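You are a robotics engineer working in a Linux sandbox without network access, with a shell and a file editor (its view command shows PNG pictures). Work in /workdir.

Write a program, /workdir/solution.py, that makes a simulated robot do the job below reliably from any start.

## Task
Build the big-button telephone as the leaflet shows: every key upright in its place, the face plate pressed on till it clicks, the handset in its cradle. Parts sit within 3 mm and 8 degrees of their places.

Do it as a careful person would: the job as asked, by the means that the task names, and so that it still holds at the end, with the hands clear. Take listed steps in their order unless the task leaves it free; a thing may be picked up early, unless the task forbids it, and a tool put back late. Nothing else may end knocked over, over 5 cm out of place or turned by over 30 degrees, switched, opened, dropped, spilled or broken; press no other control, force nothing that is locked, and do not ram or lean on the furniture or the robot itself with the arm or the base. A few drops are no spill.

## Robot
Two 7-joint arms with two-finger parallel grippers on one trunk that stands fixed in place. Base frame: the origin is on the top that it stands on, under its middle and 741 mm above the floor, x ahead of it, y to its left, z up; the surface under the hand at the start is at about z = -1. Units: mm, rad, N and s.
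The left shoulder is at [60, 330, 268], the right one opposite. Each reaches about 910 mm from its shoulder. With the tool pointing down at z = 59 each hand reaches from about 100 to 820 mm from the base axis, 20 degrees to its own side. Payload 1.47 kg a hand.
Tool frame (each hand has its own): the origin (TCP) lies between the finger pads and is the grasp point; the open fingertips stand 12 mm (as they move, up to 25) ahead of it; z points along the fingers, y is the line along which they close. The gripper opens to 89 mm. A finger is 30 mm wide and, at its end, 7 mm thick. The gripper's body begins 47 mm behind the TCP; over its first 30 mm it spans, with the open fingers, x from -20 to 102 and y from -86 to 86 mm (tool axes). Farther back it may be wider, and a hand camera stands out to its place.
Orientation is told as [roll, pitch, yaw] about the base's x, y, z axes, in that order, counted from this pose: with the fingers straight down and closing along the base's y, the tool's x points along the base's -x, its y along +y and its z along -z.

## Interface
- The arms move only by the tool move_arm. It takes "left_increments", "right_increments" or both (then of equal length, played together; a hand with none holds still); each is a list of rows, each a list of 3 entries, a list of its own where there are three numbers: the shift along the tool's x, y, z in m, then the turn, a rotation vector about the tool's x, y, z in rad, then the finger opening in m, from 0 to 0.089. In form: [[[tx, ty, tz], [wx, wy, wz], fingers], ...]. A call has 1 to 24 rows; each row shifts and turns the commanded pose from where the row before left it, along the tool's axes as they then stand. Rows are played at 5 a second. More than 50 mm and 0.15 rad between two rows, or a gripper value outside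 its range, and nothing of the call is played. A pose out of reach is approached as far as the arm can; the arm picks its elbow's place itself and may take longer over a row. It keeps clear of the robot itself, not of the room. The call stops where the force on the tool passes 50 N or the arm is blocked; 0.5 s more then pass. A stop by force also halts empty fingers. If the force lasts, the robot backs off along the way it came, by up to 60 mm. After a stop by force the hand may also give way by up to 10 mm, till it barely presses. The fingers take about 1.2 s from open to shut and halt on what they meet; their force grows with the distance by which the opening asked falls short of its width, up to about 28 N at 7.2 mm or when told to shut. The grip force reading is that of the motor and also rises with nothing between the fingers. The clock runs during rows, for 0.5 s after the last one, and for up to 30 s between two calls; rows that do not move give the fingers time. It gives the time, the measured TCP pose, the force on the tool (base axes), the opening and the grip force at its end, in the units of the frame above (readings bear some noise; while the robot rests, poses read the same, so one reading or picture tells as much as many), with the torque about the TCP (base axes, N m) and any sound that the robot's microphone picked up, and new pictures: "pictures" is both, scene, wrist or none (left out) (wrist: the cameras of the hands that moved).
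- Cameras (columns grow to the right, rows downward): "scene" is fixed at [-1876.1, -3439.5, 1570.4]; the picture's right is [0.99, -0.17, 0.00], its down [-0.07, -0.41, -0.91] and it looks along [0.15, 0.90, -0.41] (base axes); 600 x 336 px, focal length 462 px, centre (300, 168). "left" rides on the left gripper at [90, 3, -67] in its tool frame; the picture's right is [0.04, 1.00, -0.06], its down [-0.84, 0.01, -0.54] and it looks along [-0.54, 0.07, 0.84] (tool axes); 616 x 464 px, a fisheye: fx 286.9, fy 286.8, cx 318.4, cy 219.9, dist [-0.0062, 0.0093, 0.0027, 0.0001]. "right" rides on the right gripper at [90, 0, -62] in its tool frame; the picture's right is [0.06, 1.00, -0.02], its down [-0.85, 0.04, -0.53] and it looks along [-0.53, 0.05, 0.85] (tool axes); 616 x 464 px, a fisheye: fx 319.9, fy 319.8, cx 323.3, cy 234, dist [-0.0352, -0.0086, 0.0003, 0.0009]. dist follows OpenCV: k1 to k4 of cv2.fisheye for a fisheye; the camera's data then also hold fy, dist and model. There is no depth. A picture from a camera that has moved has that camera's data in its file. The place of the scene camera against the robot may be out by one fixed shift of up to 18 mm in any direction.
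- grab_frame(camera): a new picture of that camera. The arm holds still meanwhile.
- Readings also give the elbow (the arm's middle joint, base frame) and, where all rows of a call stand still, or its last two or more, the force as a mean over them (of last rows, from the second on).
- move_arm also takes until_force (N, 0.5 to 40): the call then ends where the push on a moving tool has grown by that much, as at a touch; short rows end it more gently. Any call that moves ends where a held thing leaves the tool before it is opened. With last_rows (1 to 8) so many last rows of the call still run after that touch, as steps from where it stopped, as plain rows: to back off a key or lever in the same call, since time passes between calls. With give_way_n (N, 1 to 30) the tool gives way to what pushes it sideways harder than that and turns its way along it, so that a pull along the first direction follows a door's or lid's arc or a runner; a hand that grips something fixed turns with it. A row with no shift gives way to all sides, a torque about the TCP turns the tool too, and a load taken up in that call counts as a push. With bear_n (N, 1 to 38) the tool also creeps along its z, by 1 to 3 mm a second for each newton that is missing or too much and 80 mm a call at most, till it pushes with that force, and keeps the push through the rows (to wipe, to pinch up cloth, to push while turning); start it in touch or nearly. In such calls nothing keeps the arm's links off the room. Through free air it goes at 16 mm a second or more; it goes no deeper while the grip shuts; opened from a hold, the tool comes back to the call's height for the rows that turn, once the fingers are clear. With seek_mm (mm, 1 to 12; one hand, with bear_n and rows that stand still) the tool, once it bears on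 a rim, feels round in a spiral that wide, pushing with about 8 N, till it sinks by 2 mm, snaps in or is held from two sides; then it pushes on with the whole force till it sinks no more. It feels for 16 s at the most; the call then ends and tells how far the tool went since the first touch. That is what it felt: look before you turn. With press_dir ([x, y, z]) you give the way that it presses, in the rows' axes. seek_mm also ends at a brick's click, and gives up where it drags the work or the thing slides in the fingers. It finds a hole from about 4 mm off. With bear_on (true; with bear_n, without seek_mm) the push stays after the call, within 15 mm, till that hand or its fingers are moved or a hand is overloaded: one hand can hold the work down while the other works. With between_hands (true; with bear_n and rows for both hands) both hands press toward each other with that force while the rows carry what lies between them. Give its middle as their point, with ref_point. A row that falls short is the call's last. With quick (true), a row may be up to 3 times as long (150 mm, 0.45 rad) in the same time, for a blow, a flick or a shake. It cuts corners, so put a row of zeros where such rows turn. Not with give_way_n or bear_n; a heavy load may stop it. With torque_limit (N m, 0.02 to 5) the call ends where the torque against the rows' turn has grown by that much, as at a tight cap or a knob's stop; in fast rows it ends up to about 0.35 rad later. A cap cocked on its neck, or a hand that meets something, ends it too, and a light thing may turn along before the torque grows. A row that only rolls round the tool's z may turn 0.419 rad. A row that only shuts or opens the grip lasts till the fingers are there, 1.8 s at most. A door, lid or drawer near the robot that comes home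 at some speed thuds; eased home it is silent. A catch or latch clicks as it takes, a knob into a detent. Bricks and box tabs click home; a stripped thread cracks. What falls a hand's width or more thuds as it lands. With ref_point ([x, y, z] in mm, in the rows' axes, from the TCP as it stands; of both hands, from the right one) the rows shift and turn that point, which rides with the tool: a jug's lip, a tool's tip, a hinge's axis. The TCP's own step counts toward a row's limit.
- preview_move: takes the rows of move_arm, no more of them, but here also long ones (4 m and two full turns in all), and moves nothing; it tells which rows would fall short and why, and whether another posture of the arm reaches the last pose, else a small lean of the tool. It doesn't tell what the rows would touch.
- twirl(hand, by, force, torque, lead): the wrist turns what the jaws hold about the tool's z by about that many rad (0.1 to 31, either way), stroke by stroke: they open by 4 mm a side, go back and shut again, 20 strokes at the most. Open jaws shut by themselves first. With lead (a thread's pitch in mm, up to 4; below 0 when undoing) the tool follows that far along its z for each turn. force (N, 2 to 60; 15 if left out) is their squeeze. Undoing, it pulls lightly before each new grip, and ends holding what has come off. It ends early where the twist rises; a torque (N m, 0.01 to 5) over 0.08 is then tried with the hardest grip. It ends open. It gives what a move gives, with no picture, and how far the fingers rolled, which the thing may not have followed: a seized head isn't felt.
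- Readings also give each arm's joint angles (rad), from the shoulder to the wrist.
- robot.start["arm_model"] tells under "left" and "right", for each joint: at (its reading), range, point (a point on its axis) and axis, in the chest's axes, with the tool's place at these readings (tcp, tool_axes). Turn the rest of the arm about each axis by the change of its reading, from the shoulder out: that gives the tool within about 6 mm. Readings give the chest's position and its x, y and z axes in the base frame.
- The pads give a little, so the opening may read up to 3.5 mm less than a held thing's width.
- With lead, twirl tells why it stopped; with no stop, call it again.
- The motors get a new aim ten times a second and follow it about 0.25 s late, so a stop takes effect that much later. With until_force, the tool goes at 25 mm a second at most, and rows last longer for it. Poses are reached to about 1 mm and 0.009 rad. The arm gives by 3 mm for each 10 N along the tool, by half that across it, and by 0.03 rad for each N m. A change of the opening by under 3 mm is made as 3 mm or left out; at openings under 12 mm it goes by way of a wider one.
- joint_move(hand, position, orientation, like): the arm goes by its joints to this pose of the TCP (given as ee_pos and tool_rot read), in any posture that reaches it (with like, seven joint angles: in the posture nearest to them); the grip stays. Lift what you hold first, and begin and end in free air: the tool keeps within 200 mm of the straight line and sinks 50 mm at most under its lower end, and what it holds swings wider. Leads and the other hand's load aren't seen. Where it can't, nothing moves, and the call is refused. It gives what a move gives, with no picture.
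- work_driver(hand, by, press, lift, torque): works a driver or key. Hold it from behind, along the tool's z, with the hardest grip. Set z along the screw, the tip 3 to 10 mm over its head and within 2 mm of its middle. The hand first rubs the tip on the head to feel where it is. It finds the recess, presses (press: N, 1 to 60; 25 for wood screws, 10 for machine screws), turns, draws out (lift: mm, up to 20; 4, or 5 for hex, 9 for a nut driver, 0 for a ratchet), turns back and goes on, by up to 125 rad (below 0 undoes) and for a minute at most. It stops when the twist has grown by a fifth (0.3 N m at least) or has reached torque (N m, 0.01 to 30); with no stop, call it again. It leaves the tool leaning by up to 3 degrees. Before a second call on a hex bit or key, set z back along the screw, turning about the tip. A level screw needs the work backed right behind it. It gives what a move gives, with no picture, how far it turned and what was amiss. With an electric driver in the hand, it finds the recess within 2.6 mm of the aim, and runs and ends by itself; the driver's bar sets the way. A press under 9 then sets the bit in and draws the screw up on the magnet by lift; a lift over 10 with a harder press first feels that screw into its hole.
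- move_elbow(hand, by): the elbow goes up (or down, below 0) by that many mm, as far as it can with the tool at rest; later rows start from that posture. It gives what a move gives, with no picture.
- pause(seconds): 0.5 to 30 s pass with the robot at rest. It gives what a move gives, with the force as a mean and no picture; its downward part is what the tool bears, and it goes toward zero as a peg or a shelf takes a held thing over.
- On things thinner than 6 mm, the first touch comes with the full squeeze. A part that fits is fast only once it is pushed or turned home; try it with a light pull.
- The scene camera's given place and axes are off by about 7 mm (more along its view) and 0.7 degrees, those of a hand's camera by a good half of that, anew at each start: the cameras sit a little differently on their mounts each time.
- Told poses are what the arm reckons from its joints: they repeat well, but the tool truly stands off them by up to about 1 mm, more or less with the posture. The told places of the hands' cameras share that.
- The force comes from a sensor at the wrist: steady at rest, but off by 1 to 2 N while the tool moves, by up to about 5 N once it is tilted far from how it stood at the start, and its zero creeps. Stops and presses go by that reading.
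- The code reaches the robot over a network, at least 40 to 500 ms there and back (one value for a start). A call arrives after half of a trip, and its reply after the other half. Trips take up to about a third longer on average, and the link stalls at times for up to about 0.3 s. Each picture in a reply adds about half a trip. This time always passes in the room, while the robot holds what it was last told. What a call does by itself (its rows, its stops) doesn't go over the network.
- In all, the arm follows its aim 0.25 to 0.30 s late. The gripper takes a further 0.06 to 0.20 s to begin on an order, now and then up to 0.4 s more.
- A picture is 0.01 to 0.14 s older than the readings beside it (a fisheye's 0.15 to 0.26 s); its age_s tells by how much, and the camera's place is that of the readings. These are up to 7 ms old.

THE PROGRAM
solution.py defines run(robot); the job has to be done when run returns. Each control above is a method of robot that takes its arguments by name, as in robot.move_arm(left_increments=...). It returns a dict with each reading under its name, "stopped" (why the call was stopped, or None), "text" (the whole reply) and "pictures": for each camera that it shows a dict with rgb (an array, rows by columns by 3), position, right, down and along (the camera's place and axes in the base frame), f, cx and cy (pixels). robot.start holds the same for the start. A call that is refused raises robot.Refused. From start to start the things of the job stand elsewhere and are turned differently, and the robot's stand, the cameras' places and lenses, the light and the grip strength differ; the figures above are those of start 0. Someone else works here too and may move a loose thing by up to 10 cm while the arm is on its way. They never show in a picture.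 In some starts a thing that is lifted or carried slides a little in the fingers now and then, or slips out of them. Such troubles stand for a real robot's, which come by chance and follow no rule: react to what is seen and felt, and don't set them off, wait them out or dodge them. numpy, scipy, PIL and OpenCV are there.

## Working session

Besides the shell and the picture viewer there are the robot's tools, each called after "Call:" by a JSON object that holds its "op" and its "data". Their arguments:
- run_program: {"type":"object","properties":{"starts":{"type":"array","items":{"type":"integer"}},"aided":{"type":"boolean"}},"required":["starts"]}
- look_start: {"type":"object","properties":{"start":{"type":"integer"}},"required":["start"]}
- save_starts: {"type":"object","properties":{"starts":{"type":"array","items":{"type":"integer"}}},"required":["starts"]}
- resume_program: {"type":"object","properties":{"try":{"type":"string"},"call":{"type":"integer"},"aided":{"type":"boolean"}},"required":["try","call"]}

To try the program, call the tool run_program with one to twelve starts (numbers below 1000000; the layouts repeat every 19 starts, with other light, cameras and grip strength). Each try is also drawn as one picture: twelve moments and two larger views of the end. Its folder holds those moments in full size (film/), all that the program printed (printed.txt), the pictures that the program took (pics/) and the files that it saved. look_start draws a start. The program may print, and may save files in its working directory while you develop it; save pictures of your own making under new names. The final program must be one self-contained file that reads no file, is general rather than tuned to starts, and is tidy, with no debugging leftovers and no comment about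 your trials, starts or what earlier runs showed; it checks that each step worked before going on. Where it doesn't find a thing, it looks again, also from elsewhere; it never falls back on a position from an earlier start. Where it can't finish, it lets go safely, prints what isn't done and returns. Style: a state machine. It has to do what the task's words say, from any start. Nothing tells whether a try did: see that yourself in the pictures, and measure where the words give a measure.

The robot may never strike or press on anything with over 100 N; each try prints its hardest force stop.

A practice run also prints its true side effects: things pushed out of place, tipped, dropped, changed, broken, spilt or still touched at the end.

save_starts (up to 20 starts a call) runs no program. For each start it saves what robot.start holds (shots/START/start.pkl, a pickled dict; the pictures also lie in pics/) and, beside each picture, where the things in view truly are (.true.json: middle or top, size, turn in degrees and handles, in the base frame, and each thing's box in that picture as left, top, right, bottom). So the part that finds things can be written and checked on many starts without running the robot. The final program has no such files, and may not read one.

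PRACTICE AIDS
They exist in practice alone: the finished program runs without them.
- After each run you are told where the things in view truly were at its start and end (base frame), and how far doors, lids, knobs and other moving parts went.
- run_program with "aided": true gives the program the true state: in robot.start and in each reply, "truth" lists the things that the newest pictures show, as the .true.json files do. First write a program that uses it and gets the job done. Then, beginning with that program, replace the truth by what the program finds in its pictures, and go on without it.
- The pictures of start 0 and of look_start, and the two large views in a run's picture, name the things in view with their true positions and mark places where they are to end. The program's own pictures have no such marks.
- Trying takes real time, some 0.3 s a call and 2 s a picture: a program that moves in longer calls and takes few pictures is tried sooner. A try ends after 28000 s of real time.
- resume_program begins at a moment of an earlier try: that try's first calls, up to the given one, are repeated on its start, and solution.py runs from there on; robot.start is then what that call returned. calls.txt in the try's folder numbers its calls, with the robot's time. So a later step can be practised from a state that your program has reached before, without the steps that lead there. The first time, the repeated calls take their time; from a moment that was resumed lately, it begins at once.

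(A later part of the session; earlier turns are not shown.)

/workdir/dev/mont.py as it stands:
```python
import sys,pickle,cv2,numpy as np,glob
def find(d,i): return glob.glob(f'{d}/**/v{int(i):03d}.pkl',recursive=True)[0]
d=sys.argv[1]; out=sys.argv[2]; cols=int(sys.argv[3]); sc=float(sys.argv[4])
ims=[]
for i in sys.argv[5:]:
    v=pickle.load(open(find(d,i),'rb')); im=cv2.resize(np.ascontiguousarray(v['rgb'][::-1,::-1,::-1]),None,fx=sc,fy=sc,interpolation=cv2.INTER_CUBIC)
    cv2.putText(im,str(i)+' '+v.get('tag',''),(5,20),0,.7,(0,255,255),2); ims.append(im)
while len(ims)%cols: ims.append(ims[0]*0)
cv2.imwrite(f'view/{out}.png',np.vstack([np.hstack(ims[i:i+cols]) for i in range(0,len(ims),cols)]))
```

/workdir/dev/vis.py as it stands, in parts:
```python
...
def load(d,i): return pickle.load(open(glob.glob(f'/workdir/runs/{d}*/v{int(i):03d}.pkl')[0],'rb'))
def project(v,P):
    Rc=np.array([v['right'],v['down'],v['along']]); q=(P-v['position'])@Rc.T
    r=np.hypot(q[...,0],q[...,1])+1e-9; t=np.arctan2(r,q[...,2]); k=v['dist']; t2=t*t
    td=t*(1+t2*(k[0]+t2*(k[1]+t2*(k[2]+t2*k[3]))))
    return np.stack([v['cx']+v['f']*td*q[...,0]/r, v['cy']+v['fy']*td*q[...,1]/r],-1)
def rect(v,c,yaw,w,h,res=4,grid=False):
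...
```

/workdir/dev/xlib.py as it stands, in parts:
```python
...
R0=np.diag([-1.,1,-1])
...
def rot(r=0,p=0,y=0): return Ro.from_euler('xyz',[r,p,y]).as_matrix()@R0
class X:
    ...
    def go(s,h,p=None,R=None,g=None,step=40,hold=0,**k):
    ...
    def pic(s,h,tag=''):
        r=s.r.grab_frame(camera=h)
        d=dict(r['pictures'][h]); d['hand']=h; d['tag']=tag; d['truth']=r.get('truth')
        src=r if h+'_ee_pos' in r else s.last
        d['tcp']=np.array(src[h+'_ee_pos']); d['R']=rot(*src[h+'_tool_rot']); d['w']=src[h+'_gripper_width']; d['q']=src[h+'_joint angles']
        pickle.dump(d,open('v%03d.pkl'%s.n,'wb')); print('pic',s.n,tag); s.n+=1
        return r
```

Call:
{"op": "save_starts", "data": {"starts": [19,20,21,24,27,43,46,62,65,1005]}}

```text
shots/19: start.pkl, pics/000_scene.true.json, pics/000_right.true.json, pics/000_left.true.json
shots/20: start.pkl, pics/000_scene.true.json, pics/000_right.true.json, pics/000_left.true.json
shots/21: start.pkl, pics/000_scene.true.json, pics/000_right.true.json, pics/000_left.true.json
shots/24: start.pkl, pics/000_scene.true.json, pics/000_right.true.json, pics/000_left.true.json
shots/27: start.pkl, pics/000_scene.true.json, pics/000_right.true.json, pics/000_left.true.json
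shots/43: start.pkl, pics/000_scene.true.json, pics/000_right.true.json, pics/000_left.true.json
shots/46: start.pkl, pics/000_scene.true.json, pics/000_right.true.json, pics/000_left.true.json
shots/62: start.pkl, pics/000_scene.true.json, pics/000_right.true.json, pics/000_left.true.json
shots/65: start.pkl, pics/000_scene.true.json, pics/000_right.true.json, pics/000_left.true.json
shots/1005: start.pkl, pics/000_scene.true.json, pics/000_right.true.json, pics/000_left.true.json
```

```bash
cd /workdir; cut -c1-200 runs/004_start5/printed.txt | head -64; python3 dev/mont.py runs/004_start5 a 3 1 0 1 3 4 5 8 10 11 12
python3 - <<'E'
import json,glob
for s in (0,19,5,24,43,62,8,27,46,65):
    T={}
    for f in glob.glob(f'shots/{s}/pics/*.true.json'):
        for t in json.load(open(f))['things']: T[t['name']]=t
    print(s,[(n.split()[0],*map(int,t['centre']),int(t['yaw'])) for n,t in T.items() if n.split()[0] in('one','four','six','nine','cordless')],T['cordless handset']['size'])
E
```

```text
left t 1.9 to [400 400 250] err [-0.2  0.6  0.4] [-0.11  0.06 -0.11] F [0.1, 0.4, 0.0] w 88.8 0.1 j [0.67, -0.604, -0.728, 2.374, -0.403, 1.267, -2.979] None
right t 3.5 to [ 330 -120  150] err [-0.8 -0.1 -0.1] [-0.11 -0.06 -0.  ] F [-0.2, 0.2, 0.0] w 88.8 0.0 j [1.194, -0.375, -0.525, 2.606, -0.243, 0.88, -2.285] None
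  raw 1 [[0, 0, 0], [0, 0, 0], 0.089] 4.5 [329.6, -120.5, 150.3] [0.0, 0.0, 0.0] [-0.1, 0.3, 0.0] 88.8 0.2 None
  raw 1 [[0, 0, 0], [0, 0, 0], 0.089] 5.5 [329.6, -120.5, 150.2] [0.0, 0.0, 0.0] [-0.1, 0.2, 0.1] 88.8 0.0 None
  raw 5 [[0, 0, 0], [0, 0, 0], 0.089] 7.3 [329.6, -120.5, 150.2] [0.0, 0.0, 0.0] [-0.1, 0.3, 0.1] 88.8 0.0 None
  raw 1 [[0, 0.0002, 0], [0, 0, 0], 0.089] 8.3 [330.5, -119.9, 150.1] [0.0, 0.0, 0.0] [0.2, 0.3, 0.0] 88.8 0.1 None
  raw 1 [[0, 0.0002, 0], [0, 0, 0], 0.089] 9.2 [330.6, -119.9, 150.1] [0.0, 0.0, 0.0] [0.1, 0.1, -0.2] 88.8 0.0 None
  raw 1 [[0, 0.0002, 0], [0, 0, 0], 0.089] 10.2 [330.6, -119.9, 150.1] [0.0, 0.0, 0.0] [0.1, 0.3, -0.1] 88.8 0.0 None
  raw 1 [[0.0005, 0, 0], [0, 0, 0], 0.089] 11.2 [329.4, -119.5, 150.2] [0.0, 0.0, 0.0] [-0.1, 0.0, -0.4] 88.8 0.1 None
  raw 1 [[0.0005, 0, 0], [0, 0, 0], 0.089] 12.2 [329.5, -119.6, 150.2] [0.0, 0.0, 0.0] [-0.2, 0.0, -0.2] 88.8 0.0 None
  raw 1 [[0.0005, 0, 0], [0, 0, 0], 0.089] 13.2 [328.3, -119.6, 150.1] [0.0, 0.0, 0.0] [0.0, 0.0, -0.1] 88.8 0.1 None
  raw 1 [[-0.0005, 0, 0], [0, 0, 0], 0.089] 14.2 [329.3, -119.3, 150.1] [0.0, 0.0, 0.0] [-0.1, 0.2, -0.4] 88.8 0.1 None
  raw 1 [[-0.0005, 0, 0], [0, 0, 0], 0.089] 15.2 [329.3, -119.4, 150.1] [0.0, 0.0, 0.0] [-0.1, 0.2, -0.3] 88.8 0.0 None
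  raw 2 [[0, 0.04, 0], [0, 0, 0], 0.089] 16.4 [329.1, -39.3, 150.2] [-0.002, 0.0, 0.0] [0.1, -0.1, 0.4] 88.8 0.1 None
  raw 1 [[0, 0, 0], [0, 0, 0], 0.089] 17.3 [329.2, -39.5, 150.1] [0.0, 0.0, 0.0] [0.0, -0.3, 0.0] 88.8 0.1 None
  raw 2 [[0, -0.04, 0], [0, 0, 0], 0.089] 18.6 [329.8, -120.2, 150.3] [0.004, 0.0, 0.0] [0.1, 0.2, 0.3] 88.8 0.1 None
  raw 2 [[0, 0.04, 0], [0, 0, 0], 0.089] 20.6 [330.1, -41.2, 150.4] [0.0, 0.0, 0.0] [-0.3, -0.1, -0.1] 88.8 0.2 None
  raw 2 [[0, -0.04, 0], [0, 0, 0], 0.089] 22.6 [330.2, -118.4, 150.4] [0.0, 0.0, 0.0] [0.0, 0.2, -0.1] 88.8 0.1 None
  raw 1 [[0, 0, 0], [0, 0, 0], 0.089] 24.4 [329.5, -119.7, 150.4] [0.0, 0.0, 0.0] [-0.2, 0.1, -0.2] 88.8 0.0 None
  raw 1 [[0, 0, 0], [0, 0, 0], 0.089] 25.4 [329.4, -119.6, 150.4] [0.0, 0.0, 0.0] [-0.2, 0.2, -0.2] 88.8 0.0 None
[329.4, -119.6, 150.4]
right t 29.0 to [ 250 -100  300] err [ 0.2 -0.5 -0.4] [ 0.   -0.52  0.  ] F [0.2, 0.3, -0.1] w 88.8 0.0 j [1.309, -0.445, -0.518, 2.201, 0.08, 1.592, -2.288] None
pic 0 
right t 30.8 to [200   0 300] err [-0.1  0.7  0.9] [ 0.08  0.57 -0.08] F [0.6, 0.0, -0.6] w 88.8 0.0 j [1.395, -0.021, -0.606, 1.955, 0.546, 1.798, -2.389] None
pic 1 
right t 33.1 to [ 330 -120  150] err [ 0.2 -0.1 -0.4] [-0.11  0.17  0.  ] F [-0.4, 0.4, 0.3] w 88.8 0.1 j [1.21, -0.372, -0.543, 2.601, -0.244, 0.883, -2.286] None
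right t 35.1 to [ 330 -110   45] err [ 0.8 -0.1  0.2] [ 0.29 -0.17 -0.11] F [-0.1, 0.2, 0.0] w 0.0 22.9 j [1.281, -0.023, -0.604, 2.691, -0.024, 0.463, -2.442] None
  raw 20 [[0, 0, 0.002], [0, 0, 0], 0] 38.4 [330.8, -110.2, 23.7] [0.005, -0.003, -0.002] [0.2, 0.4, -0.1] 0.0 23.1 stopped in row 13 (right hand): the force on the tool changed by as much as was aske
time: 38.4
left_ee_pos: [399.8, 400.2, 250.3]
left_tool_rot: [0.0, 0.0, 0.0]
left_contact_force: [0.0, 0.1, -0.1]
left_wrist_torque: [0.0, 0.0, 0.0]
left_gripper_width: 88.8
left_grip_force: 0.1
left_joint angles: [0.668, -0.602, -0.724, 2.375, -0.405, 1.267, -2.976]
left_elbow: [-23.0, 440.1, 532.1]
right_ee_pos: [330.8, -110.2, 23.7]
right_tool_rot: [0.005, -0.003, -0.002]
right_contact_force: [0.2, 0.4, -0.1]
right_wrist_torque: [-0.05, 0.03, 0.0]
right_gripper_width: 0.0
right_grip_force: 23.1
right_joint angles: [1.278, 0.07, -0.576, 2.693, 0.106, 0.386, -2.536]
right_elbow: [106.1, -277.0, 557.1]
right joints allow a turn about the tool's z of: [6.283, -0.524]
chest position: [0.1, 0.0, 268.0]
chest axes: [[1.0, 0.0, 0.0], [0.0, 1.0, 0.0], [0.0, 0.0, 1.0]]
stopped in row 13 (right hand): the force on the tool changed by as much as was asked; the commanded pose now lies on the row's line, as far along as the tool got
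  raw 3 [[0, 0, 0], [0, 0, 0], 0] 39.8 [330.9, -110.2, 23.7] [0.005, -0.003, -0.002] [0.0, 0.2, -0.3] 0.0 22.3 None
  raw 3 [[0, 0, -0.0004], [0, 0, 0], 0] 41.2 [330.9, -110.2, 23.7] [0.005, -0.003, -0.002] [0.2, 0.5, -0.3] 0.0 22.5 None
  raw 3 [[0, 0, -0.0004], [0, 0, 0], 0] 42.6 [330.9, -110.1, 24.7] [0.005, -0.003, -0.002] [-0.2, 0.3, -0.1] 0.0 23.2 None
  raw 3 [[0, 0, -0.0004], [0, 0, 0], 0] 44.0 [330.9, -110.1, 24.7] [0.005, -0.003, -0.002] [0.1, 0.4, 0.0] 0.0 22.6 None
  raw 3 [[0, 0, -0.0004], [0, 0, 0], 0] 45.4 [330.9, -110.1, 24.7] [0.005, -0.003, -0.002] [0.0, 0.5, -0.1] 0.0 22.7 None
  raw 3 [[0, 0, -0.0004], [0, 0, 0], 0] 46.8 [330.7, -110.2, 25.6] [0.005, -0.003, -0.002] [-0.1, 0.1, -0.3] 0.0 22.2 None
right t 48.4 to [ 330 -110   60] err [0.1 0.6 0.2] [-0.34  0.11  0.52] F [0.1, 0.4, -0.4] w 36.0 0.2 j [1.271, -0.075, -0.597, 2.674, -0.091, 0.536, -2.396] None
right t 49.8 to [319. -49.  60.] err [-0.1  0.1 -0.7] [ 0.    0.   -0.19] F [0.0, 0.3, -0.4] w 36.0 0.0 j [1.328, 0.038, -0.499, 2.564, 0.035, 0.545, -2.042] None
pic 2 
right t 51.1 to [319. -49.  33.] err [ 0.4 -0.8  0.8] [ 0.11 -0.03 -0.07] F [-0.2, 0.4, -0.2] w 36.0 0.0 j [1.312, 0.126, -0.471, 2.571, 0.129, 0.463, -2.115] None
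pic 3 
  raw 1 [[0, 0, 0], [0, 0, 0], 0.012] 53.7 [319.5, -50.2, 33.2] [0.002, 0.0, -0.297] [0.1, 0.1, -0.1] 19.6 27.7 None
pic 4 
right t 55.2 to [319. -49. 100.] err [-0.5  0.6  0.6] [ 0.11 -0.03 -0.13] F [-0.3, 0.1, 0.0] w 19.6 28.0 j [1.307, -0.087, -0.483, 2.536, -0.063, 0.682, -1.969] None
pic 5 
0 [('one', 539, -314, 12, 22), ('four', 262, -369, 14, 69), ('six', 290, -151, 14, -22), ('nine', 185, -69, 6, 90), ('cordless', 353, 469, 27, -70)] [46.0, 179.0, 40.0]
19 [('one', 539, -314, 12, 22), ('four', 262, -369, 14, 69), ('six', 290, -151, 14, -22), ('nine', 185, -69, 6, 90), ('cordless', 353, 469, 27, -70)] [46.0, 179.0, 40.0]
5 [('one', 459, 37, 6, -66), ('six', 489, -15, 6, 123), ('cordless', 345, 500, 20, -69)] [48.0, 183.0, 41.0]
24 [('one', 459, 37, 6, -66), ('six', 489, -15, 6, 123), ('cordless', 345, 500, 20, -69)] [48.0, 183.0, 41.0]
43 [('one', 459, 37, 6, -66), ('six', 489, -15, 6, 123), ('nine', 60, 81, -2, -158), ('cordless', 345, 500, 20, -69)] [48.0, 183.0, 41.0]
62 [('one', 459, 37, 6, -66), ('four', 49, -207, -2, -74), ('six', 489, -15, 6, 123), ('nine', 60, 81, -2, -158), ('cordless', 345, 500, 20, -69)] [48.0, 183.0, 41.0]
8 [('one', 260, -343, 13, 109), ('four', 343, -83, 13, -151), ('cordless', 386, 417, 26, -104)] [45.0, 173.0, 39.0]
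27 [('one', 260, -343, 13, 109), ('four', 343, -83, 13, -151), ('six', 97, -166, 5, -131), ('nine', 82, -44, 5, 111), ('cordless', 386, 417, 26, -104)] [45.0, 173.0, 39.0]
46 [('one', 260, -343, 13, 109), ('four', 343, -83, 13, -151), ('cordless', 386, 417, 26, -104)] [45.0, 173.0, 39.0]
65 [('one', 260, -343, 13, 109), ('four', 343, -83, 13, -151), ('cordless', 386, 417, 26, -104)] [45.0, 173.0, 39.0]
```

View /workdir/view/a.png

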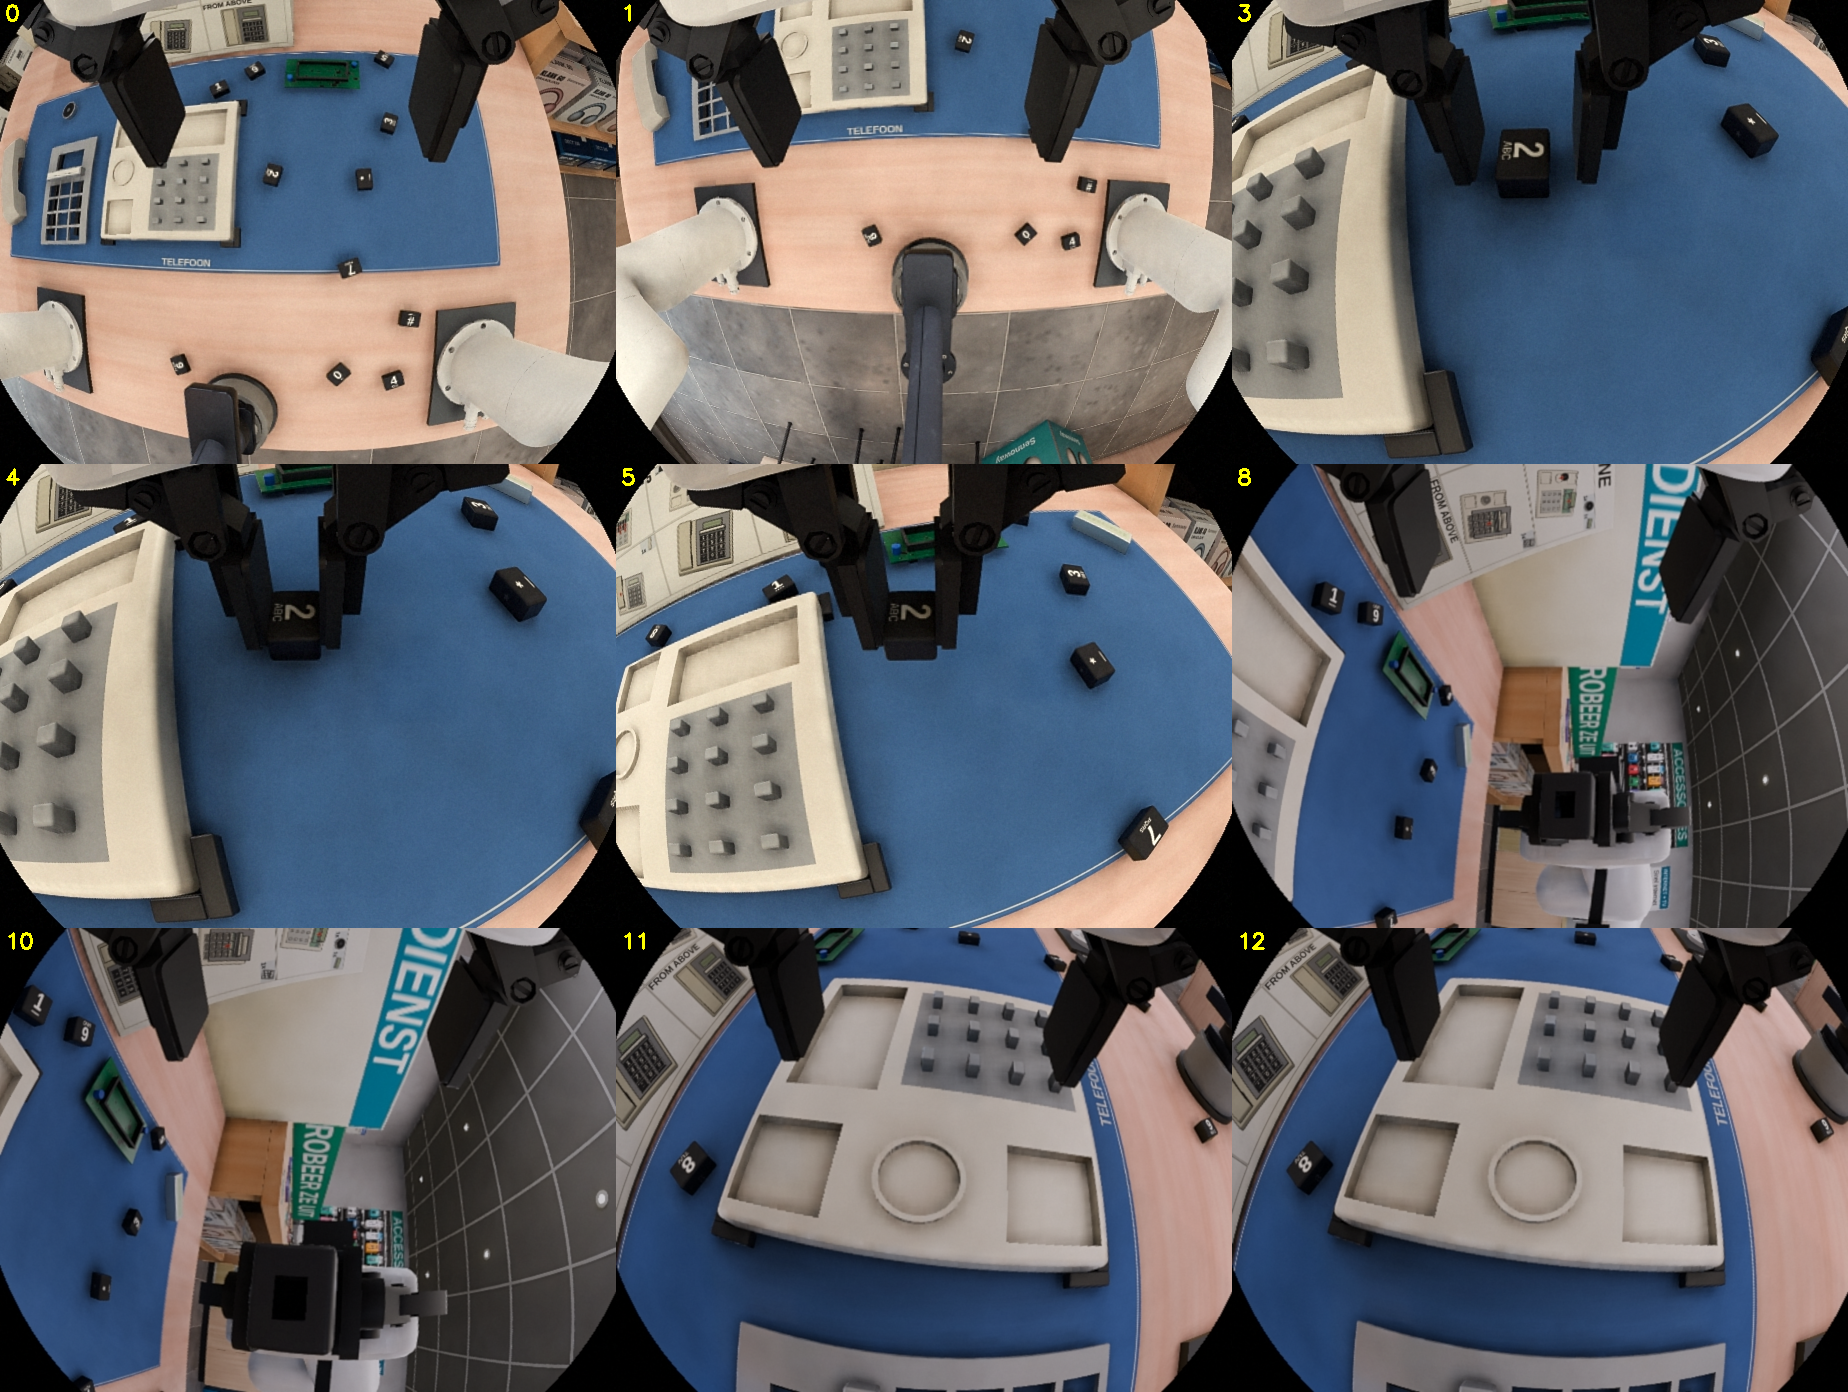

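```bash
cd /workdir/dev; python3 -c "
from vis import *
def z(i,x,y,w,g=.5):
    im=load('004',i)['rgb'][::-1,::-1,::-1][y:y+w,x:x+w]
    return cv2.resize((255*(im/255.)**g).astype(np.uint8),(600,600),interpolation=cv2.INTER_CUBIC)
cv2.imwrite('../view/a.png',np.hstack([z(10,210,280,170),z(5,220,70,150),z(3,215,70,170)]))
"
cd ..; cat > dev/x3.py <<'E'
def run(robot):
    x=X(robot)
    h='right'
    x.go('left',[400,400,250],rot())
    x.go(h,[330,-60,100],rot())
    rng=np.random.default_rng(0); c=np.zeros(3)
    def mv(d,n=1,hold=1,**k):
        nonlocal c
        c=c+d
        x.last=L=robot.move_arm(right_increments=[[(R0@d/1000/n).tolist(),[0,0,0],.089]]*n+[[[0,0,0],[0,0,0],.089]]*hold,**k)
        print('M',d,c,L['right_ee_pos'],np.array(L['right_ee_pos'])-c-[330,-60,100],L['right_tool_rot'],L['right_joint angles'])
    for i in range(12): mv(np.array([.25,0,0]))
    for i in range(12): mv(np.array([-.25,0,0]))
    for i in range(8): mv(np.array([0,.25,0]))
    for i in range(8): mv(np.array([0,-.25,0]))
    for i in range(8): mv(np.array([0,0,-3.]))
    for i in range(4): mv(np.array([0,0,6.]))
    for i in range(20): mv(np.round(rng.normal(0,3,3),1))
    for i in range(4): mv(np.array([0,0,-6.]),3,until_force=5)
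    for h,o in(('right','left'),('left','right')):
        sg=1 if h=='right' else -1
        x.go(o,[400,420*sg,250],rot())
        for p,R in(([380,70,90],rot()),([400,100,160],rot()),([300,80,110],rot(0,.45,0)),([310,70+sg*50,100],rot(0,0,sg*1.5)),([280,70+sg*30,110],rot(0,0,sg*2.6)),([350,70+sg*30,75],rot(0,0,sg*.7)),([330,70,65],rot())):
            x.go(h,p,R,hold=2); x.pic(h)
E
cat dev/xlib.py dev/x3.py > solution.py
```

```text
(no output)
```

View /workdir/view/a.png

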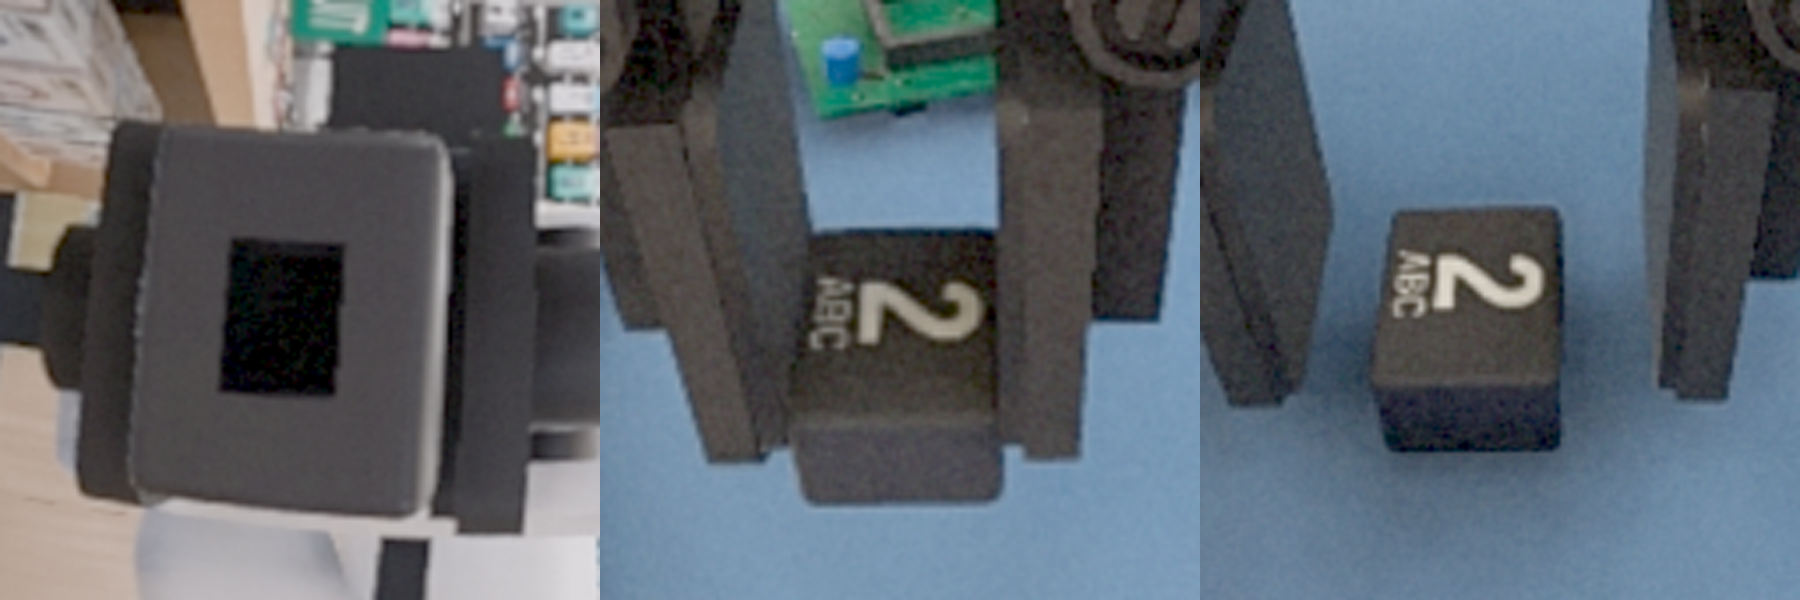

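Call:
{"op": "run_program", "data": {"starts": [5], "aided": true}}

```text
start 5: the program ran to its end; ended at 142 s after 108 calls; force stops 0; side effects: none; picture: runs/006_start5/film.png
truly, at the start (base frame, mm): telephone circuit board middle [479.0, -116.0, 11.0], turned -93.0 degrees; display module middle [465.0, -305.0, 8.0], turned 36.0 degrees; speaker capsule middle [475.0, 360.0, 5.0], turned 4.0 degrees; one keycap middle [459.0, 37.0, 6.0], turned -66.0 degrees; two keycap middle [319.0, -49.0, 6.0], turned 163.0 degrees; three keycap middle [394.0, -207.0, 6.0], turned -19.0 degrees; five keycap middle [509.0, -212.0, 6.0], turned 55.0 degrees; six keycap middle [489.0, -15.0, 6.0], turned 123.0 degrees; seven keycap middle [200.0, -146.0, 6.0], turned 110.0 degrees; eight keycap middle [467.0, 185.0, 6.0], turned 64.0 degrees; star keycap middle [312.0, -167.0, 6.0], turned 5.0 degrees; hash keycap middle [132.0, -225.0, -2.0], turned 81.0 degrees; cordless handset middle [345.0, 500.0, 20.0], turned -69.0 degrees; face plate middle [311.0, 316.0, 15.0], turned -88.0 degrees; telephone leaflet middle [633.0, 133.0, 119.0], turned -89.0 degrees; telephone base middle [330.0, 106.0, 16.0], turned -90.0 degrees
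truly, at the end (base frame, mm): telephone circuit board middle [479.0, -116.0, 11.0], turned -93.0 degrees; display module middle [465.0, -305.0, 8.0], turned 36.0 degrees; speaker capsule middle [475.0, 360.0, 5.0], turned 4.0 degrees; one keycap middle [459.0, 37.0, 6.0], turned -66.0 degrees; two keycap middle [319.0, -49.0, 6.0], turned 163.0 degrees; three keycap middle [394.0, -207.0, 6.0], turned -19.0 degrees; five keycap middle [509.0, -212.0, 6.0], turned 55.0 degrees; six keycap middle [489.0, -15.0, 6.0], turned 123.0 degrees; seven keycap middle [200.0, -146.0, 6.0], turned 110.0 degrees; eight keycap middle [467.0, 185.0, 6.0], turned 64.0 degrees; star keycap middle [312.0, -167.0, 6.0], turned 5.0 degrees; hash keycap middle [132.0, -225.0, -2.0], turned 81.0 degrees; face plate middle [311.0, 316.0, 15.0], turned -88.0 degrees; telephone base middle [330.0, 106.0, 16.0], turned -90.0 degrees; blue telephone board middle [360.0, 71.0, 0.0], turned -90.0 degrees; price card middle [616.0, -600.0, 152.0], turned -138.0 degrees
1.29, -2.983] None
right t 99.4 to [380  70  90] err [ 0.3 -0.1  0.3] [0. 0. 0.] F [-0.1, 0.6, -0.2] w 88.8 0.1 j [1.33, 0.356, -0.457, 2.046, 0.22, 0.785, -2.4] None
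pic 0 
right t 101.4 to [400 100 160] err [-0.6 -0.3  0.7] [0. 0. 0.] F [-0.3, 0.4, -0.6] w 88.8 0.0 j [1.3, 0.353, -0.447, 1.824, 0.178, 1.005, -2.36] None
pic 1 
right t 103.7 to [300  80 110] err [0.3 0.3 0.5] [ 0.15 -0.29 -0.07] F [0.0, 0.6, -0.1] w 88.8 0.1 j [1.203, 0.393, -0.351, 1.899, 0.497, 1.227, -2.541] None
pic 2 
right t 107.6 to [310 120 100] err [-0.1  0.1 -1. ] [-0.09  0.41  0.06] F [-0.1, 0.5, -0.1] w 88.8 0.1 j [0.023, 0.702, 1.187, 1.979, -0.771, 1.018, -3.061] None
pic 3 
right t 109.5 to [280 100 110] err [21.8 13.4 -8.1] [  0.08   0.28 -45.26] F [0.2, 0.5, 0.0] w 88.8 0.0 j [-0.061, 1.653, 1.824, 1.957, -1.55, 1.833, -3.063] None
pic 4 
right t 112.6 to [350 100  75] err [ 0.1  0.3 -0.3] [-0.15  0.18 -0.11] F [-0.1, 0.6, -0.2] w 88.8 0.1 j [-0.129, 1.681, 1.775, 1.916, -1.604, 1.801, -2.068] None
pic 5 
right t 115.2 to [330  70  65] err [-0.3 -0.9  0.1] [0.   0.   0.17] F [-0.2, 0.8, 0.0] w 88.8 0.1 j [-0.232, 1.719, 1.761, 2.07, -1.611, 1.808, -1.326] None
pic 6 
right t 119.9 to [ 400 -420  250] err [-2.5  1.6  1.1] [-0.17 -0.17 -0.23] F [0.0, 0.5, -0.2] w 88.8 0.1 j [-1.435, 1.738, 2.34, 2.236, -1.185, 2.269, -2.264] None
left t 123.3 to [380  70  90] err [ 0.2  0.1 -0.8] [ 0.11 -0.   -0.11] F [0.1, 0.0, -0.6] w 88.8 0.0 j [1.246, 0.051, -0.562, 2.436, 0.044, 0.663, -2.492] None
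pic 7 
left t 125.2 to [400 100 160] err [ 0.1 -0.1  0.4] [0. 0. 0.] F [-0.1, -0.1, -0.4] w 88.8 0.1 j [1.187, -0.127, -0.583, 2.365, -0.091, 0.887, -2.477] None
pic 8 
left t 127.7 to [300  80 110] err [-0.4  0.  -0.2] [ 0.1  -0.06 -0.05] F [0.9, -0.4, 0.0] w 88.8 0.1 j [1.208, 0.058, -0.565, 2.337, 0.321, 1.147, -2.695] None
pic 9 
left t 133.5 to [310  20 100] err [ 0.8 -0.6  0.7] [-0.11 -0.01 -0.06] F [0.2, 0.0, -0.5] w 88.8 0.0 j [-0.668, 0.82, 1.635, 2.398, -0.976, 1.08, -3.04] None
pic 10 
left t 135.4 to [280  40 110] err [ 22.1 -14.8  -8.5] [-0.14  0.31 47.44] F [0.0, -0.1, -0.7] w 88.8 0.1 j [-0.431, 1.984, 1.96, 2.375, -1.6, 2.124, -3.06] None
pic 11 
left t 138.6 to [350  40  75] err [0.7 1.  0.4] [ 0.48  0.12 -0.23] F [0.3, -0.1, -0.6] w 88.8 0.1 j [-0.613, 1.672, 1.759, 2.32, -1.513, 1.784, -2.14] None
pic 12 
left t 141.4 to [330  70  65] err [-0.7 -0.5 -0.2] [ 0.    0.   -0.06] F [0.2, -0.1, -0.6] w 88.8 0.1 j [-0.737, 1.682, 1.731, 2.454, -1.518, 1.759, -1.429] None
pic 13
```

```bash
cd /workdir; grep '^M' runs/006_start5/printed.txt | sed 's/  */ /g' | cut -d']' -f2-5 | head -80
```

```text
 [0.25 0. 0. ] [330.0, -60.7, 100.0] [-0.25 -0.7 0. ] [0.0, 0.0, 0.0
 [0.5 0. 0. ] [331.2, -60.3, 99.9] [ 0.7 -0.3 -0.1] [0.0, 0.0, 0.0
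 [0.75 0. 0. ] [331.2, -60.3, 99.9] [ 0.45 -0.3 -0.1 ] [0.0, 0.0, 0.0
 [1. 0. 0.] [331.2, -60.3, 99.9] [ 0.2 -0.3 -0.1] [0.0, 0.0, 0.0
 [1.25 0. 0. ] [331.2, -60.3, 99.9] [-0.05 -0.3 -0.1 ] [0.0, 0.0, 0.0
 [1.5 0. 0. ] [331.2, -60.3, 99.9] [-0.3 -0.3 -0.1] [0.0, 0.0, 0.0
 [1.75 0. 0. ] [332.0, -60.0, 100.0] [0.25 0. 0. ] [0.0, 0.0, 0.0
 [2. 0. 0.] [331.9, -60.0, 99.9] [-0.1 0. -0.1] [0.0, 0.0, 0.0
 [2.25 0. 0. ] [331.9, -60.0, 99.9] [-0.35 0. -0.1 ] [0.0, 0.0, 0.0
 [2.5 0. 0. ] [331.9, -60.0, 99.9] [-0.6 0. -0.1] [0.0, 0.0, 0.0
 [2.75 0. 0. ] [331.9, -60.0, 99.9] [-0.85 0. -0.1 ] [0.0, 0.0, 0.0
 [3. 0. 0.] [331.9, -60.0, 99.9] [-1.1 0. -0.1] [0.0, 0.0, 0.0
 [2.75 0. 0. ] [331.9, -60.0, 99.9] [-0.85 0. -0.1 ] [0.0, 0.0, 0.0
 [2.5 0. 0. ] [331.9, -60.0, 99.9] [-0.6 0. -0.1] [0.0, 0.0, 0.0
 [2.25 0. 0. ] [331.9, -60.0, 99.9] [-0.35 0. -0.1 ] [0.0, 0.0, 0.0
 [2. 0. 0.] [331.9, -60.0, 99.9] [-0.1 0. -0.1] [0.0, 0.0, 0.0
 [1.75 0. 0. ] [331.9, -60.0, 99.9] [ 0.15 0. -0.1 ] [0.0, 0.0, 0.0
 [1.5 0. 0. ] [331.9, -60.0, 99.9] [ 0.4 0. -0.1] [0.0, 0.0, 0.0
 [1.25 0. 0. ] [331.0, -60.4, 100.1] [-0.25 -0.4 0.1 ] [0.0, 0.0, 0.0
 [1. 0. 0.] [331.1, -60.4, 100.1] [ 0.1 -0.4 0.1] [0.0, 0.0, 0.0
 [0.75 0. 0. ] [331.1, -60.4, 100.1] [ 0.35 -0.4 0.1 ] [0.0, 0.0, 0.0
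 [0.5 0. 0. ] [331.1, -60.4, 100.1] [ 0.6 -0.4 0.1] [0.0, 0.0, 0.0
 [0.25 0. 0. ] [331.1, -60.4, 100.1] [ 0.85 -0.4 0.1 ] [0.0, 0.0, 0.0
 [0. 0. 0.] [330.0, -60.6, 99.9] [ 0. -0.6 -0.1] [0.0, 0.0, 0.0
 [0. 0.25 0. ] [330.0, -60.6, 99.9] [ 0. -0.85 -0.1 ] [0.0, 0.0, 0.0
 [0. 0.5 0. ] [329.6, -59.7, 99.9] [-0.4 -0.2 -0.1] [0.0, 0.0, 0.0
 [0. 0.75 0. ] [329.6, -59.8, 99.9] [-0.4 -0.55 -0.1 ] [0.0, 0.0, 0.0
 [0. 1. 0.] [329.6, -59.8, 99.9] [-0.4 -0.8 -0.1] [0.0, 0.0, 0.0
 [0. 1.25 0. ] [329.6, -59.8, 99.9] [-0.4 -1.05 -0.1 ] [0.0, 0.0, 0.0
 [0. 1.5 0. ] [329.6, -59.8, 99.9] [-0.4 -1.3 -0.1] [0.0, 0.0, 0.0
 [0. 1.75 0. ] [330.3, -58.4, 99.8] [ 0.3 -0.15 -0.2 ] [0.0, 0.0, 0.0
 [0. 2. 0.] [330.3, -58.4, 99.8] [ 0.3 -0.4 -0.2] [0.0, 0.0, 0.0
 [0. 1.75 0. ] [330.3, -58.4, 99.7] [ 0.3 -0.15 -0.3 ] [0.0, 0.0, 0.0
 [0. 1.5 0. ] [330.3, -58.4, 99.7] [ 0.3 0.1 -0.3] [0.0, 0.0, 0.0
 [0. 1.25 0. ] [330.7, -59.6, 99.8] [ 0.7 -0.85 -0.2 ] [0.0, 0.0, 0.0
 [0. 1. 0.] [330.7, -59.5, 99.8] [ 0.7 -0.5 -0.2] [0.0, 0.0, 0.0
 [0. 0.75 0. ] [330.7, -59.5, 99.8] [ 0.7 -0.25 -0.2 ] [0.0, 0.0, 0.0
 [0. 0.5 0. ] [330.7, -59.5, 99.8] [ 0.7 0. -0.2] [0.0, 0.0, 0.0
 [0. 0.25 0. ] [329.8, -59.6, 99.7] [-0.2 0.15 -0.3 ] [0.0, 0.0, 0.0
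 [0. 0. 0.] [329.8, -59.6, 99.7] [-0.2 0.4 -0.3] [0.0, 0.0, 0.0
 [ 0. 0. -3.] [330.3, -60.5, 97.2] [ 0.3 -0.5 0.2] [0.0, 0.0, 0.0
 [ 0. 0. -6.] [330.4, -60.5, 94.3] [ 0.4 -0.5 0.3] [0.0, 0.0, 0.0
 [ 0. 0. -9.] [330.5, -60.6, 91.3] [ 0.5 -0.6 0.3] [0.0, 0.0, 0.0
 [ 0. 0. -12.] [330.6, -60.4, 88.3] [ 0.6 -0.4 0.3] [0.0, 0.0, 0.0
 [ 0. 0. -15.] [330.5, -60.6, 85.2] [ 0.5 -0.6 0.2] [0.0, 0.0, 0.0
 [ 0. 0. -18.] [330.6, -60.5, 82.2] [ 0.6 -0.5 0.2] [0.0, 0.0, 0.0
 [ 0. 0. -21.] [330.2, -60.6, 79.2] [ 0.2 -0.6 0.2] [0.0, 0.0, 0.0
 [ 0. 0. -24.] [330.3, -60.6, 76.1] [ 0.3 -0.6 0.1] [0.0, 0.0, 0.0
 [ 0. 0. -18.] [329.7, -59.9, 82.3] [-0.3 0.1 0.3] [0.0, 0.0, 0.0
 [ 0. 0. -12.] [330.6, -59.8, 87.6] [ 0.6 0.2 -0.4] [0.0, 0.0, 0.0
 [ 0. 0. -6.] [330.3, -60.1, 93.7] [ 0.3 -0.1 -0.3] [0.0, 0.0, 0.0
 [0. 0. 0.] [330.1, -60.5, 100.2] [ 0.1 -0.5 0.2] [0.0, 0.0, 0.0
 [ 0.4 -0.4 1.9] [330.1, -60.6, 102.1] [-0.3 -0.2 0.2] [0.0, 0.0, 0.0
 [ 0.7 -2. 3. ] [330.8, -62.3, 103.0] [ 0.1 -0.3 0. ] [0.0, 0.0, 0.0
 [4.6 0.8 0.9] [335.0, -59.6, 101.5] [ 0.4 -0.4 0.6] [0.0, 0.0, 0.0
 [ 0.8 -1.1 1. ] [330.8, -61.1, 101.4] [0. 0. 0.4] [0.0, 0.0, 0.0
 [-6.2 -1.8 -2.7] [323.5, -62.0, 97.6] [-0.3 -0.2 0.3] [0.0, 0.0, 0.0
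 [-8.4 -3.4 -3.6] [322.0, -63.7, 96.5] [ 0.4 -0.3 0.1] [0.0, 0.0, 0.0
 [-7.2 -0.3 -4. ] [322.7, -60.9, 96.3] [-0.1 -0.6 0.3] [0.0, 0.0, 0.0
 [-3.1 -2.3 -2.9] [327.1, -62.5, 97.4] [ 0.2 -0.2 0.3] [0.0, 0.0, 0.0
 [-0.4 -2. -5.1] [329.8, -62.7, 95.2] [ 0.2 -0.7 0.3] [0.0, 0.0, 0.0
 [-3.2 -3.4 -4.4] [326.8, -63.5, 95.3] [ 0. -0.1 -0.3] [0.0, 0.0, 0.0
 [-6.2 -4. -4.9] [323.8, -64.4, 95.3] [ 0. -0.4 0.2] [0.0, 0.0, 0.0
 [-4.6 -3.4 -3.8] [325.8, -63.8, 96.3] [ 0.4 -0.4 0.1] [0.0, 0.0, 0.0
 [-6.6 -3.8 -1.4] [323.6, -64.4, 98.2] [ 0.2 -0.6 -0.4] [0.0, 0.0, 0.0
 [-2.1 -7.6 3.1] [328.0, -67.8, 103.7] [ 0.1 -0.2 0.6] [0.0, 0.0, 0.0
 [ 1.9 -5.3 3.9] [331.9, -65.8, 103.6] [ 0. -0.5 -0.3] [0.0, 0.0, 0.0
 [ 1. -0.9 9.8] [331.3, -60.8, 109.8] [0.3 0.1 0. ] [0.002, 0.0, 0.0
 [ 6.4 3. 10.9] [336.5, -57.4, 111.2] [ 0.1 -0.4 0.3] [0.0, 0.0, 0.0
 [ 2.8 3. 12.9] [333.0, -57.1, 112.8] [ 0.2 -0.1 -0.1] [0.0, 0.0, 0.0
 [-1.1 4.2 14.2] [328.9, -56.3, 113.9] [ 0. -0.5 -0.3] [0.0, 0.0, 0.0
 [ 1. 0.6 12.2] [331.3, -59.9, 112.0] [ 0.3 -0.5 -0.2] [0.0, 0.0, 0.0
 [1. 0.6 6.2] [331.5, -59.9, 106.0] [ 0.5 -0.5 -0.2] [0.0, 0.0, 0.0
 [1. 0.6 0.2] [331.3, -59.7, 100.4] [ 0.3 -0.3 0.2] [0.0, 0.0, 0.0
 [ 1. 0.6 -5.8] [331.2, -59.8, 94.2] [ 0.2 -0.4 0. ] [0.0, 0.0, 0.0
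 [ 1. 0.6 -11.8] [331.2, -59.6, 87.7] [ 0.2 -0.2 -0.5] [0.0, 0.0, 0.0
```

```bash
cd /workdir/dev; cat > fit0.py <<'E'
from vis import *
from scipy.ndimage import map_coordinates
def cam(v,corr):
    Rc=np.array([v['right'],v['down'],v['along']]).T
    U,_,Vt=np.linalg.svd(Rc); Rc=U@Vt
    R=Rc@Ro.from_rotvec(corr[3:]/100).as_matrix(); w=dict(v); w['position']=v['position']+Rc@corr[:3]
    w['right'],w['down'],w['along']=R.T; return w
def seg(a,b,nrm,n,m=.12):
    a=np.array(a,float);b=np.array(b,float); t=np.linspace(m,1-m,n)[:,None]
    return np.hstack([a+(b-a)*t,np.tile((b-a)/np.linalg.norm(b-a),(n,1)),np.tile(nrm,(n,1))])
def box(cx,cy,w,h,z,sg=1,n=14):
    x0,x1,y0,y1=cx-w/2,cx+w/2,cy-h/2,cy+h/2
    return np.vstack([seg([x0,y0,z],[x1,y0,z],[0,-sg,0],n),seg([x0,y1,z],[x1,y1,z],[0,sg,0],n),seg([x0,y0,z],[x0,y1,z],[-sg,0,0],n),seg([x1,y0,z],[x1,y1,z],[sg,0,0],n)])
def circ(cx,cy,r,z,sg=1,n=40):
    a=np.arange(n)*2*np.pi/n; c,s=np.cos(a),np.sin(a)
    return np.stack([cx+r*c,cy+r*s,0*a+z,-s,c,0*a,sg*c,sg*s,0*a],1)
def place(E,p,R,s=1): return np.hstack([E[:,:3]*s@R.T+p,E[:,3:6]@R.T,E[:,6:]@R.T])
def search(v,g,E,r,thr=2.):
    p=project(v,E[:,:3]); t=project(v,E[:,:3]+.1*E[:,3:6])-p; b=project(v,E[:,:3]+.1*E[:,6:])-p
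    n=np.stack([-t[:,1],t[:,0]],1); n/=np.linalg.norm(n,axis=1)[:,None]+1e-12; n*=np.sign((n*b).sum(1))[:,None]
    d=np.arange(-r-1,r+1.01,.5); q=p[:,None]+d[None,:,None]*n[:,None]
    I=cv2.remap(g,q[...,0].astype(np.float32),q[...,1].astype(np.float32),cv2.INTER_CUBIC)
    G=I[:,2:]-I[:,:-2]; d=d[1:-1]
    k=np.argmax(G[:,1:-1],1)+1; i=np.arange(len(E)); a,b,c=G[i,k-1],G[i,k],G[i,k+1]
    ok=(b>thr)&(b>=a)&(b>=c)&(p[:,0]>4)&(p[:,0]<611)&(p[:,1]>4)&(p[:,1]<459)&(np.hypot(p[:,0]-v['cx'],p[:,1]-v['cy'])<295)
    off=d[k]+.25*(a-c)/np.minimum(a-2*b+c,-1e-6)
    return p+np.where(ok,off,0)[:,None]*n,n,ok
def solve(fn,x,grays,prior,radii=(14,8,4,2.5,2,2),x0=None):
    x=x.copy(); x0=x.copy() if x0 is None else x0
    for r in radii:
        M=[search(v,g,E,r) for (v,E),g in zip(fn(x),grays)]
        def res(x): return np.concatenate([(((project(v,E[:,:3])-m)*n).sum(1))[ok] for (v,E),(m,n,ok) in zip(fn(x),M)])
        e=res(x); J=np.stack([(res(x+np.eye(len(x))[i]*1e-3)-e)/1e-3 for i in range(len(x))],1)
        dx=np.zeros(len(x))
        for it in range(8):
            w=1/(1+((e+J@dx)/max(.35,r/(2+it)))**2)**2
            dx=np.linalg.solve(J.T@(J*w[:,None])+np.diag(1/prior**2),-J.T@(w*e)-(x-x0)/prior**2)
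        x+=dx
    e=res(x); print('n',len(e),'med',np.median(abs(e)),'inl',np.mean(abs(e)<.7))
    return x
def gray(v): return cv2.GaussianBlur(v['rgb'].astype(np.float32).mean(2),(0,0),.7)
def draw(v,E,sc=2,g=1):
    im=cv2.resize(np.ascontiguousarray((255*(v['rgb'][...,::-1]/255)**g).astype(np.uint8)),None,fx=sc,fy=sc,interpolation=cv2.INTER_CUBIC)
    for p in project(v,E[:,:3]): cv2.circle(im,tuple(np.round(((p+.5)*sc-.5)*16).astype(int)),16,(0,0,255),-1,cv2.LINE_AA,4)
    return im[::-1,::-1]
Rz=lambda a:Ro.from_euler('z',a,degrees=True).as_matrix()
E
cat > fit1.py <<'E'
from fit0 import *
V=[load('006',i) for i in range(14)]+[load('003',i) for i in range(10,15)]
G=[gray(v) for v in V]
g0=np.array([36,-35,100,104, 36,56.5,111,56, -70,64,50,50, -70,-67,50,50.])
def model(g): return np.vstack([box(*g[i:i+4],0) for i in range(0,16,4)])
N=len(V)
def fn(x):
    E=model(x[16:32]); out=[]
    for i,v in enumerate(V):
        w=cam(v,(x[4:10] if v['hand']=='left' else x[10:16])+x[32+6*i:38+6*i]); out.append((w,place(E,x[:3],Rz(x[3]))))
    return out
x=np.r_[330,106,24,-90,np.zeros(12),g0,np.zeros(6*N)]
pr=np.r_[1,1,1,1,[3,3,3,.7,.7,.7]*2,np.ones(16)*.001,[.001]*6*N]
x=solve(fn,x,G,pr,(20,14,8))
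pr=np.r_[.01,.01,1,1,[3,3,3,.7,.7,.7]*2,np.ones(16)*3,[.15,.15,.15,.03,.03,.03]*N]
x=solve(fn,x,G,pr,(10,6,3,2,2))
print(x[:4]); print(x[4:16].reshape(2,6)); print(x[16:32].reshape(4,4))
for i,v in enumerate(V):
    Rc=np.array([v['right'],v['down'],v['along']]).T; print(i,Rc@x[32+6*i:35+6*i],Rc@x[35+6*i:38+6*i], v['R'].T@Rc@(x[4:7] if v['hand']=='left' else x[10:13]))
pickle.dump((x,[w for w,E in fn(x)]),open('cal5.pkl','wb'))
o=fn(x)
cv2.imwrite('../view/a.png',np.hstack([rect(o[i][0],x[:3],x[3],230,220,4,True) for i in (0,10)]))
E
time python3 fit1.py
```

```text
n 3403 med 0.7024414419484267 inl 0.49897149573905375
n 3363 med 0.12535210379647976 inl 0.9878085043116265
[330.34 106.88  21.21 -89.6 ]
[[ 2.65 -1.25  7.2  -0.45 -0.26  0.63]
 [-4.51  2.38  1.13 -0.42 -0.38  0.34]]
[[ 35.69 -35.    98.95 102.91]
 [ 35.66  55.98 110.53  55.16]
 [-68.07  65.85  49.31  50.2 ]
 [-68.21 -66.71  49.38  50.41]]
0 [-0.04  0.11 -0.  ] [0.01 0.   0.  ] [-2.77 -4.43 -0.02]
1 [0.06 0.   0.04] [ 0.   -0.01 -0.  ] [-2.77 -4.43 -0.02]
2 [ 0.06  0.03 -0.  ] [ 0. -0. -0.] [-2.77 -4.43 -0.02]
3 [ 0.07 -0.08 -0.04] [-0.01 -0.    0.  ] [-2.77 -4.43 -0.02]
4 [ 0.06 -0.1  -0.02] [-0.01 -0.   -0.  ] [-2.77 -4.43 -0.03]
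5 [ 0.07 -0.06  0.  ] [-0. -0. -0.] [-2.78 -4.43 -0.03]
6 [ 0.08  0.06 -0.01] [ 0. -0.  0.] [-2.77 -4.43 -0.03]
7 [-0.08 -0.02  0.02] [-0.  0.  0.] [-2.23  2.24  7.1 ]
8 [0.07 0.07 0.  ] [ 0.01 -0.01  0.  ] [-2.23  2.25  7.1 ]
9 [ 0.01  0.06 -0.05] [ 0.  0. -0.] [-2.24  2.24  7.1 ]
10 [-0.04 -0.   -0.06] [ 0.  0. -0.] [-2.23  2.23  7.11]
11 [-0.12 -0.14 -0.06] [-0.01  0.01 -0.  ] [-2.22  2.24  7.11]
12 [-0.09 -0.02  0.01] [-0.  0. -0.] [-2.23  2.24  7.1 ]
13 [-0.11 -0.04  0.03] [-0.  0.  0.] [-2.24  2.25  7.1 ]
14 [-0.04 -0.04  0.01] [-0.  0. -0.] [-2.22  2.26  7.1 ]
15 [ 0.02  0.07 -0.07] [ 0.  0. -0.] [-2.24  2.24  7.1 ]
16 [0.01 0.04 0.04] [ 0. -0. -0.] [-2.24  2.25  7.1 ]
17 [ 0.01 -0.    0.08] [-0. -0.  0.] [-2.23  2.26  7.1 ]
18 [-0.02  0.08  0.04] [ 0.  0. -0.] [-2.25  2.25  7.1 ]
real	0m3.439s
user	0m4.278s
sys	0m0.294s
```

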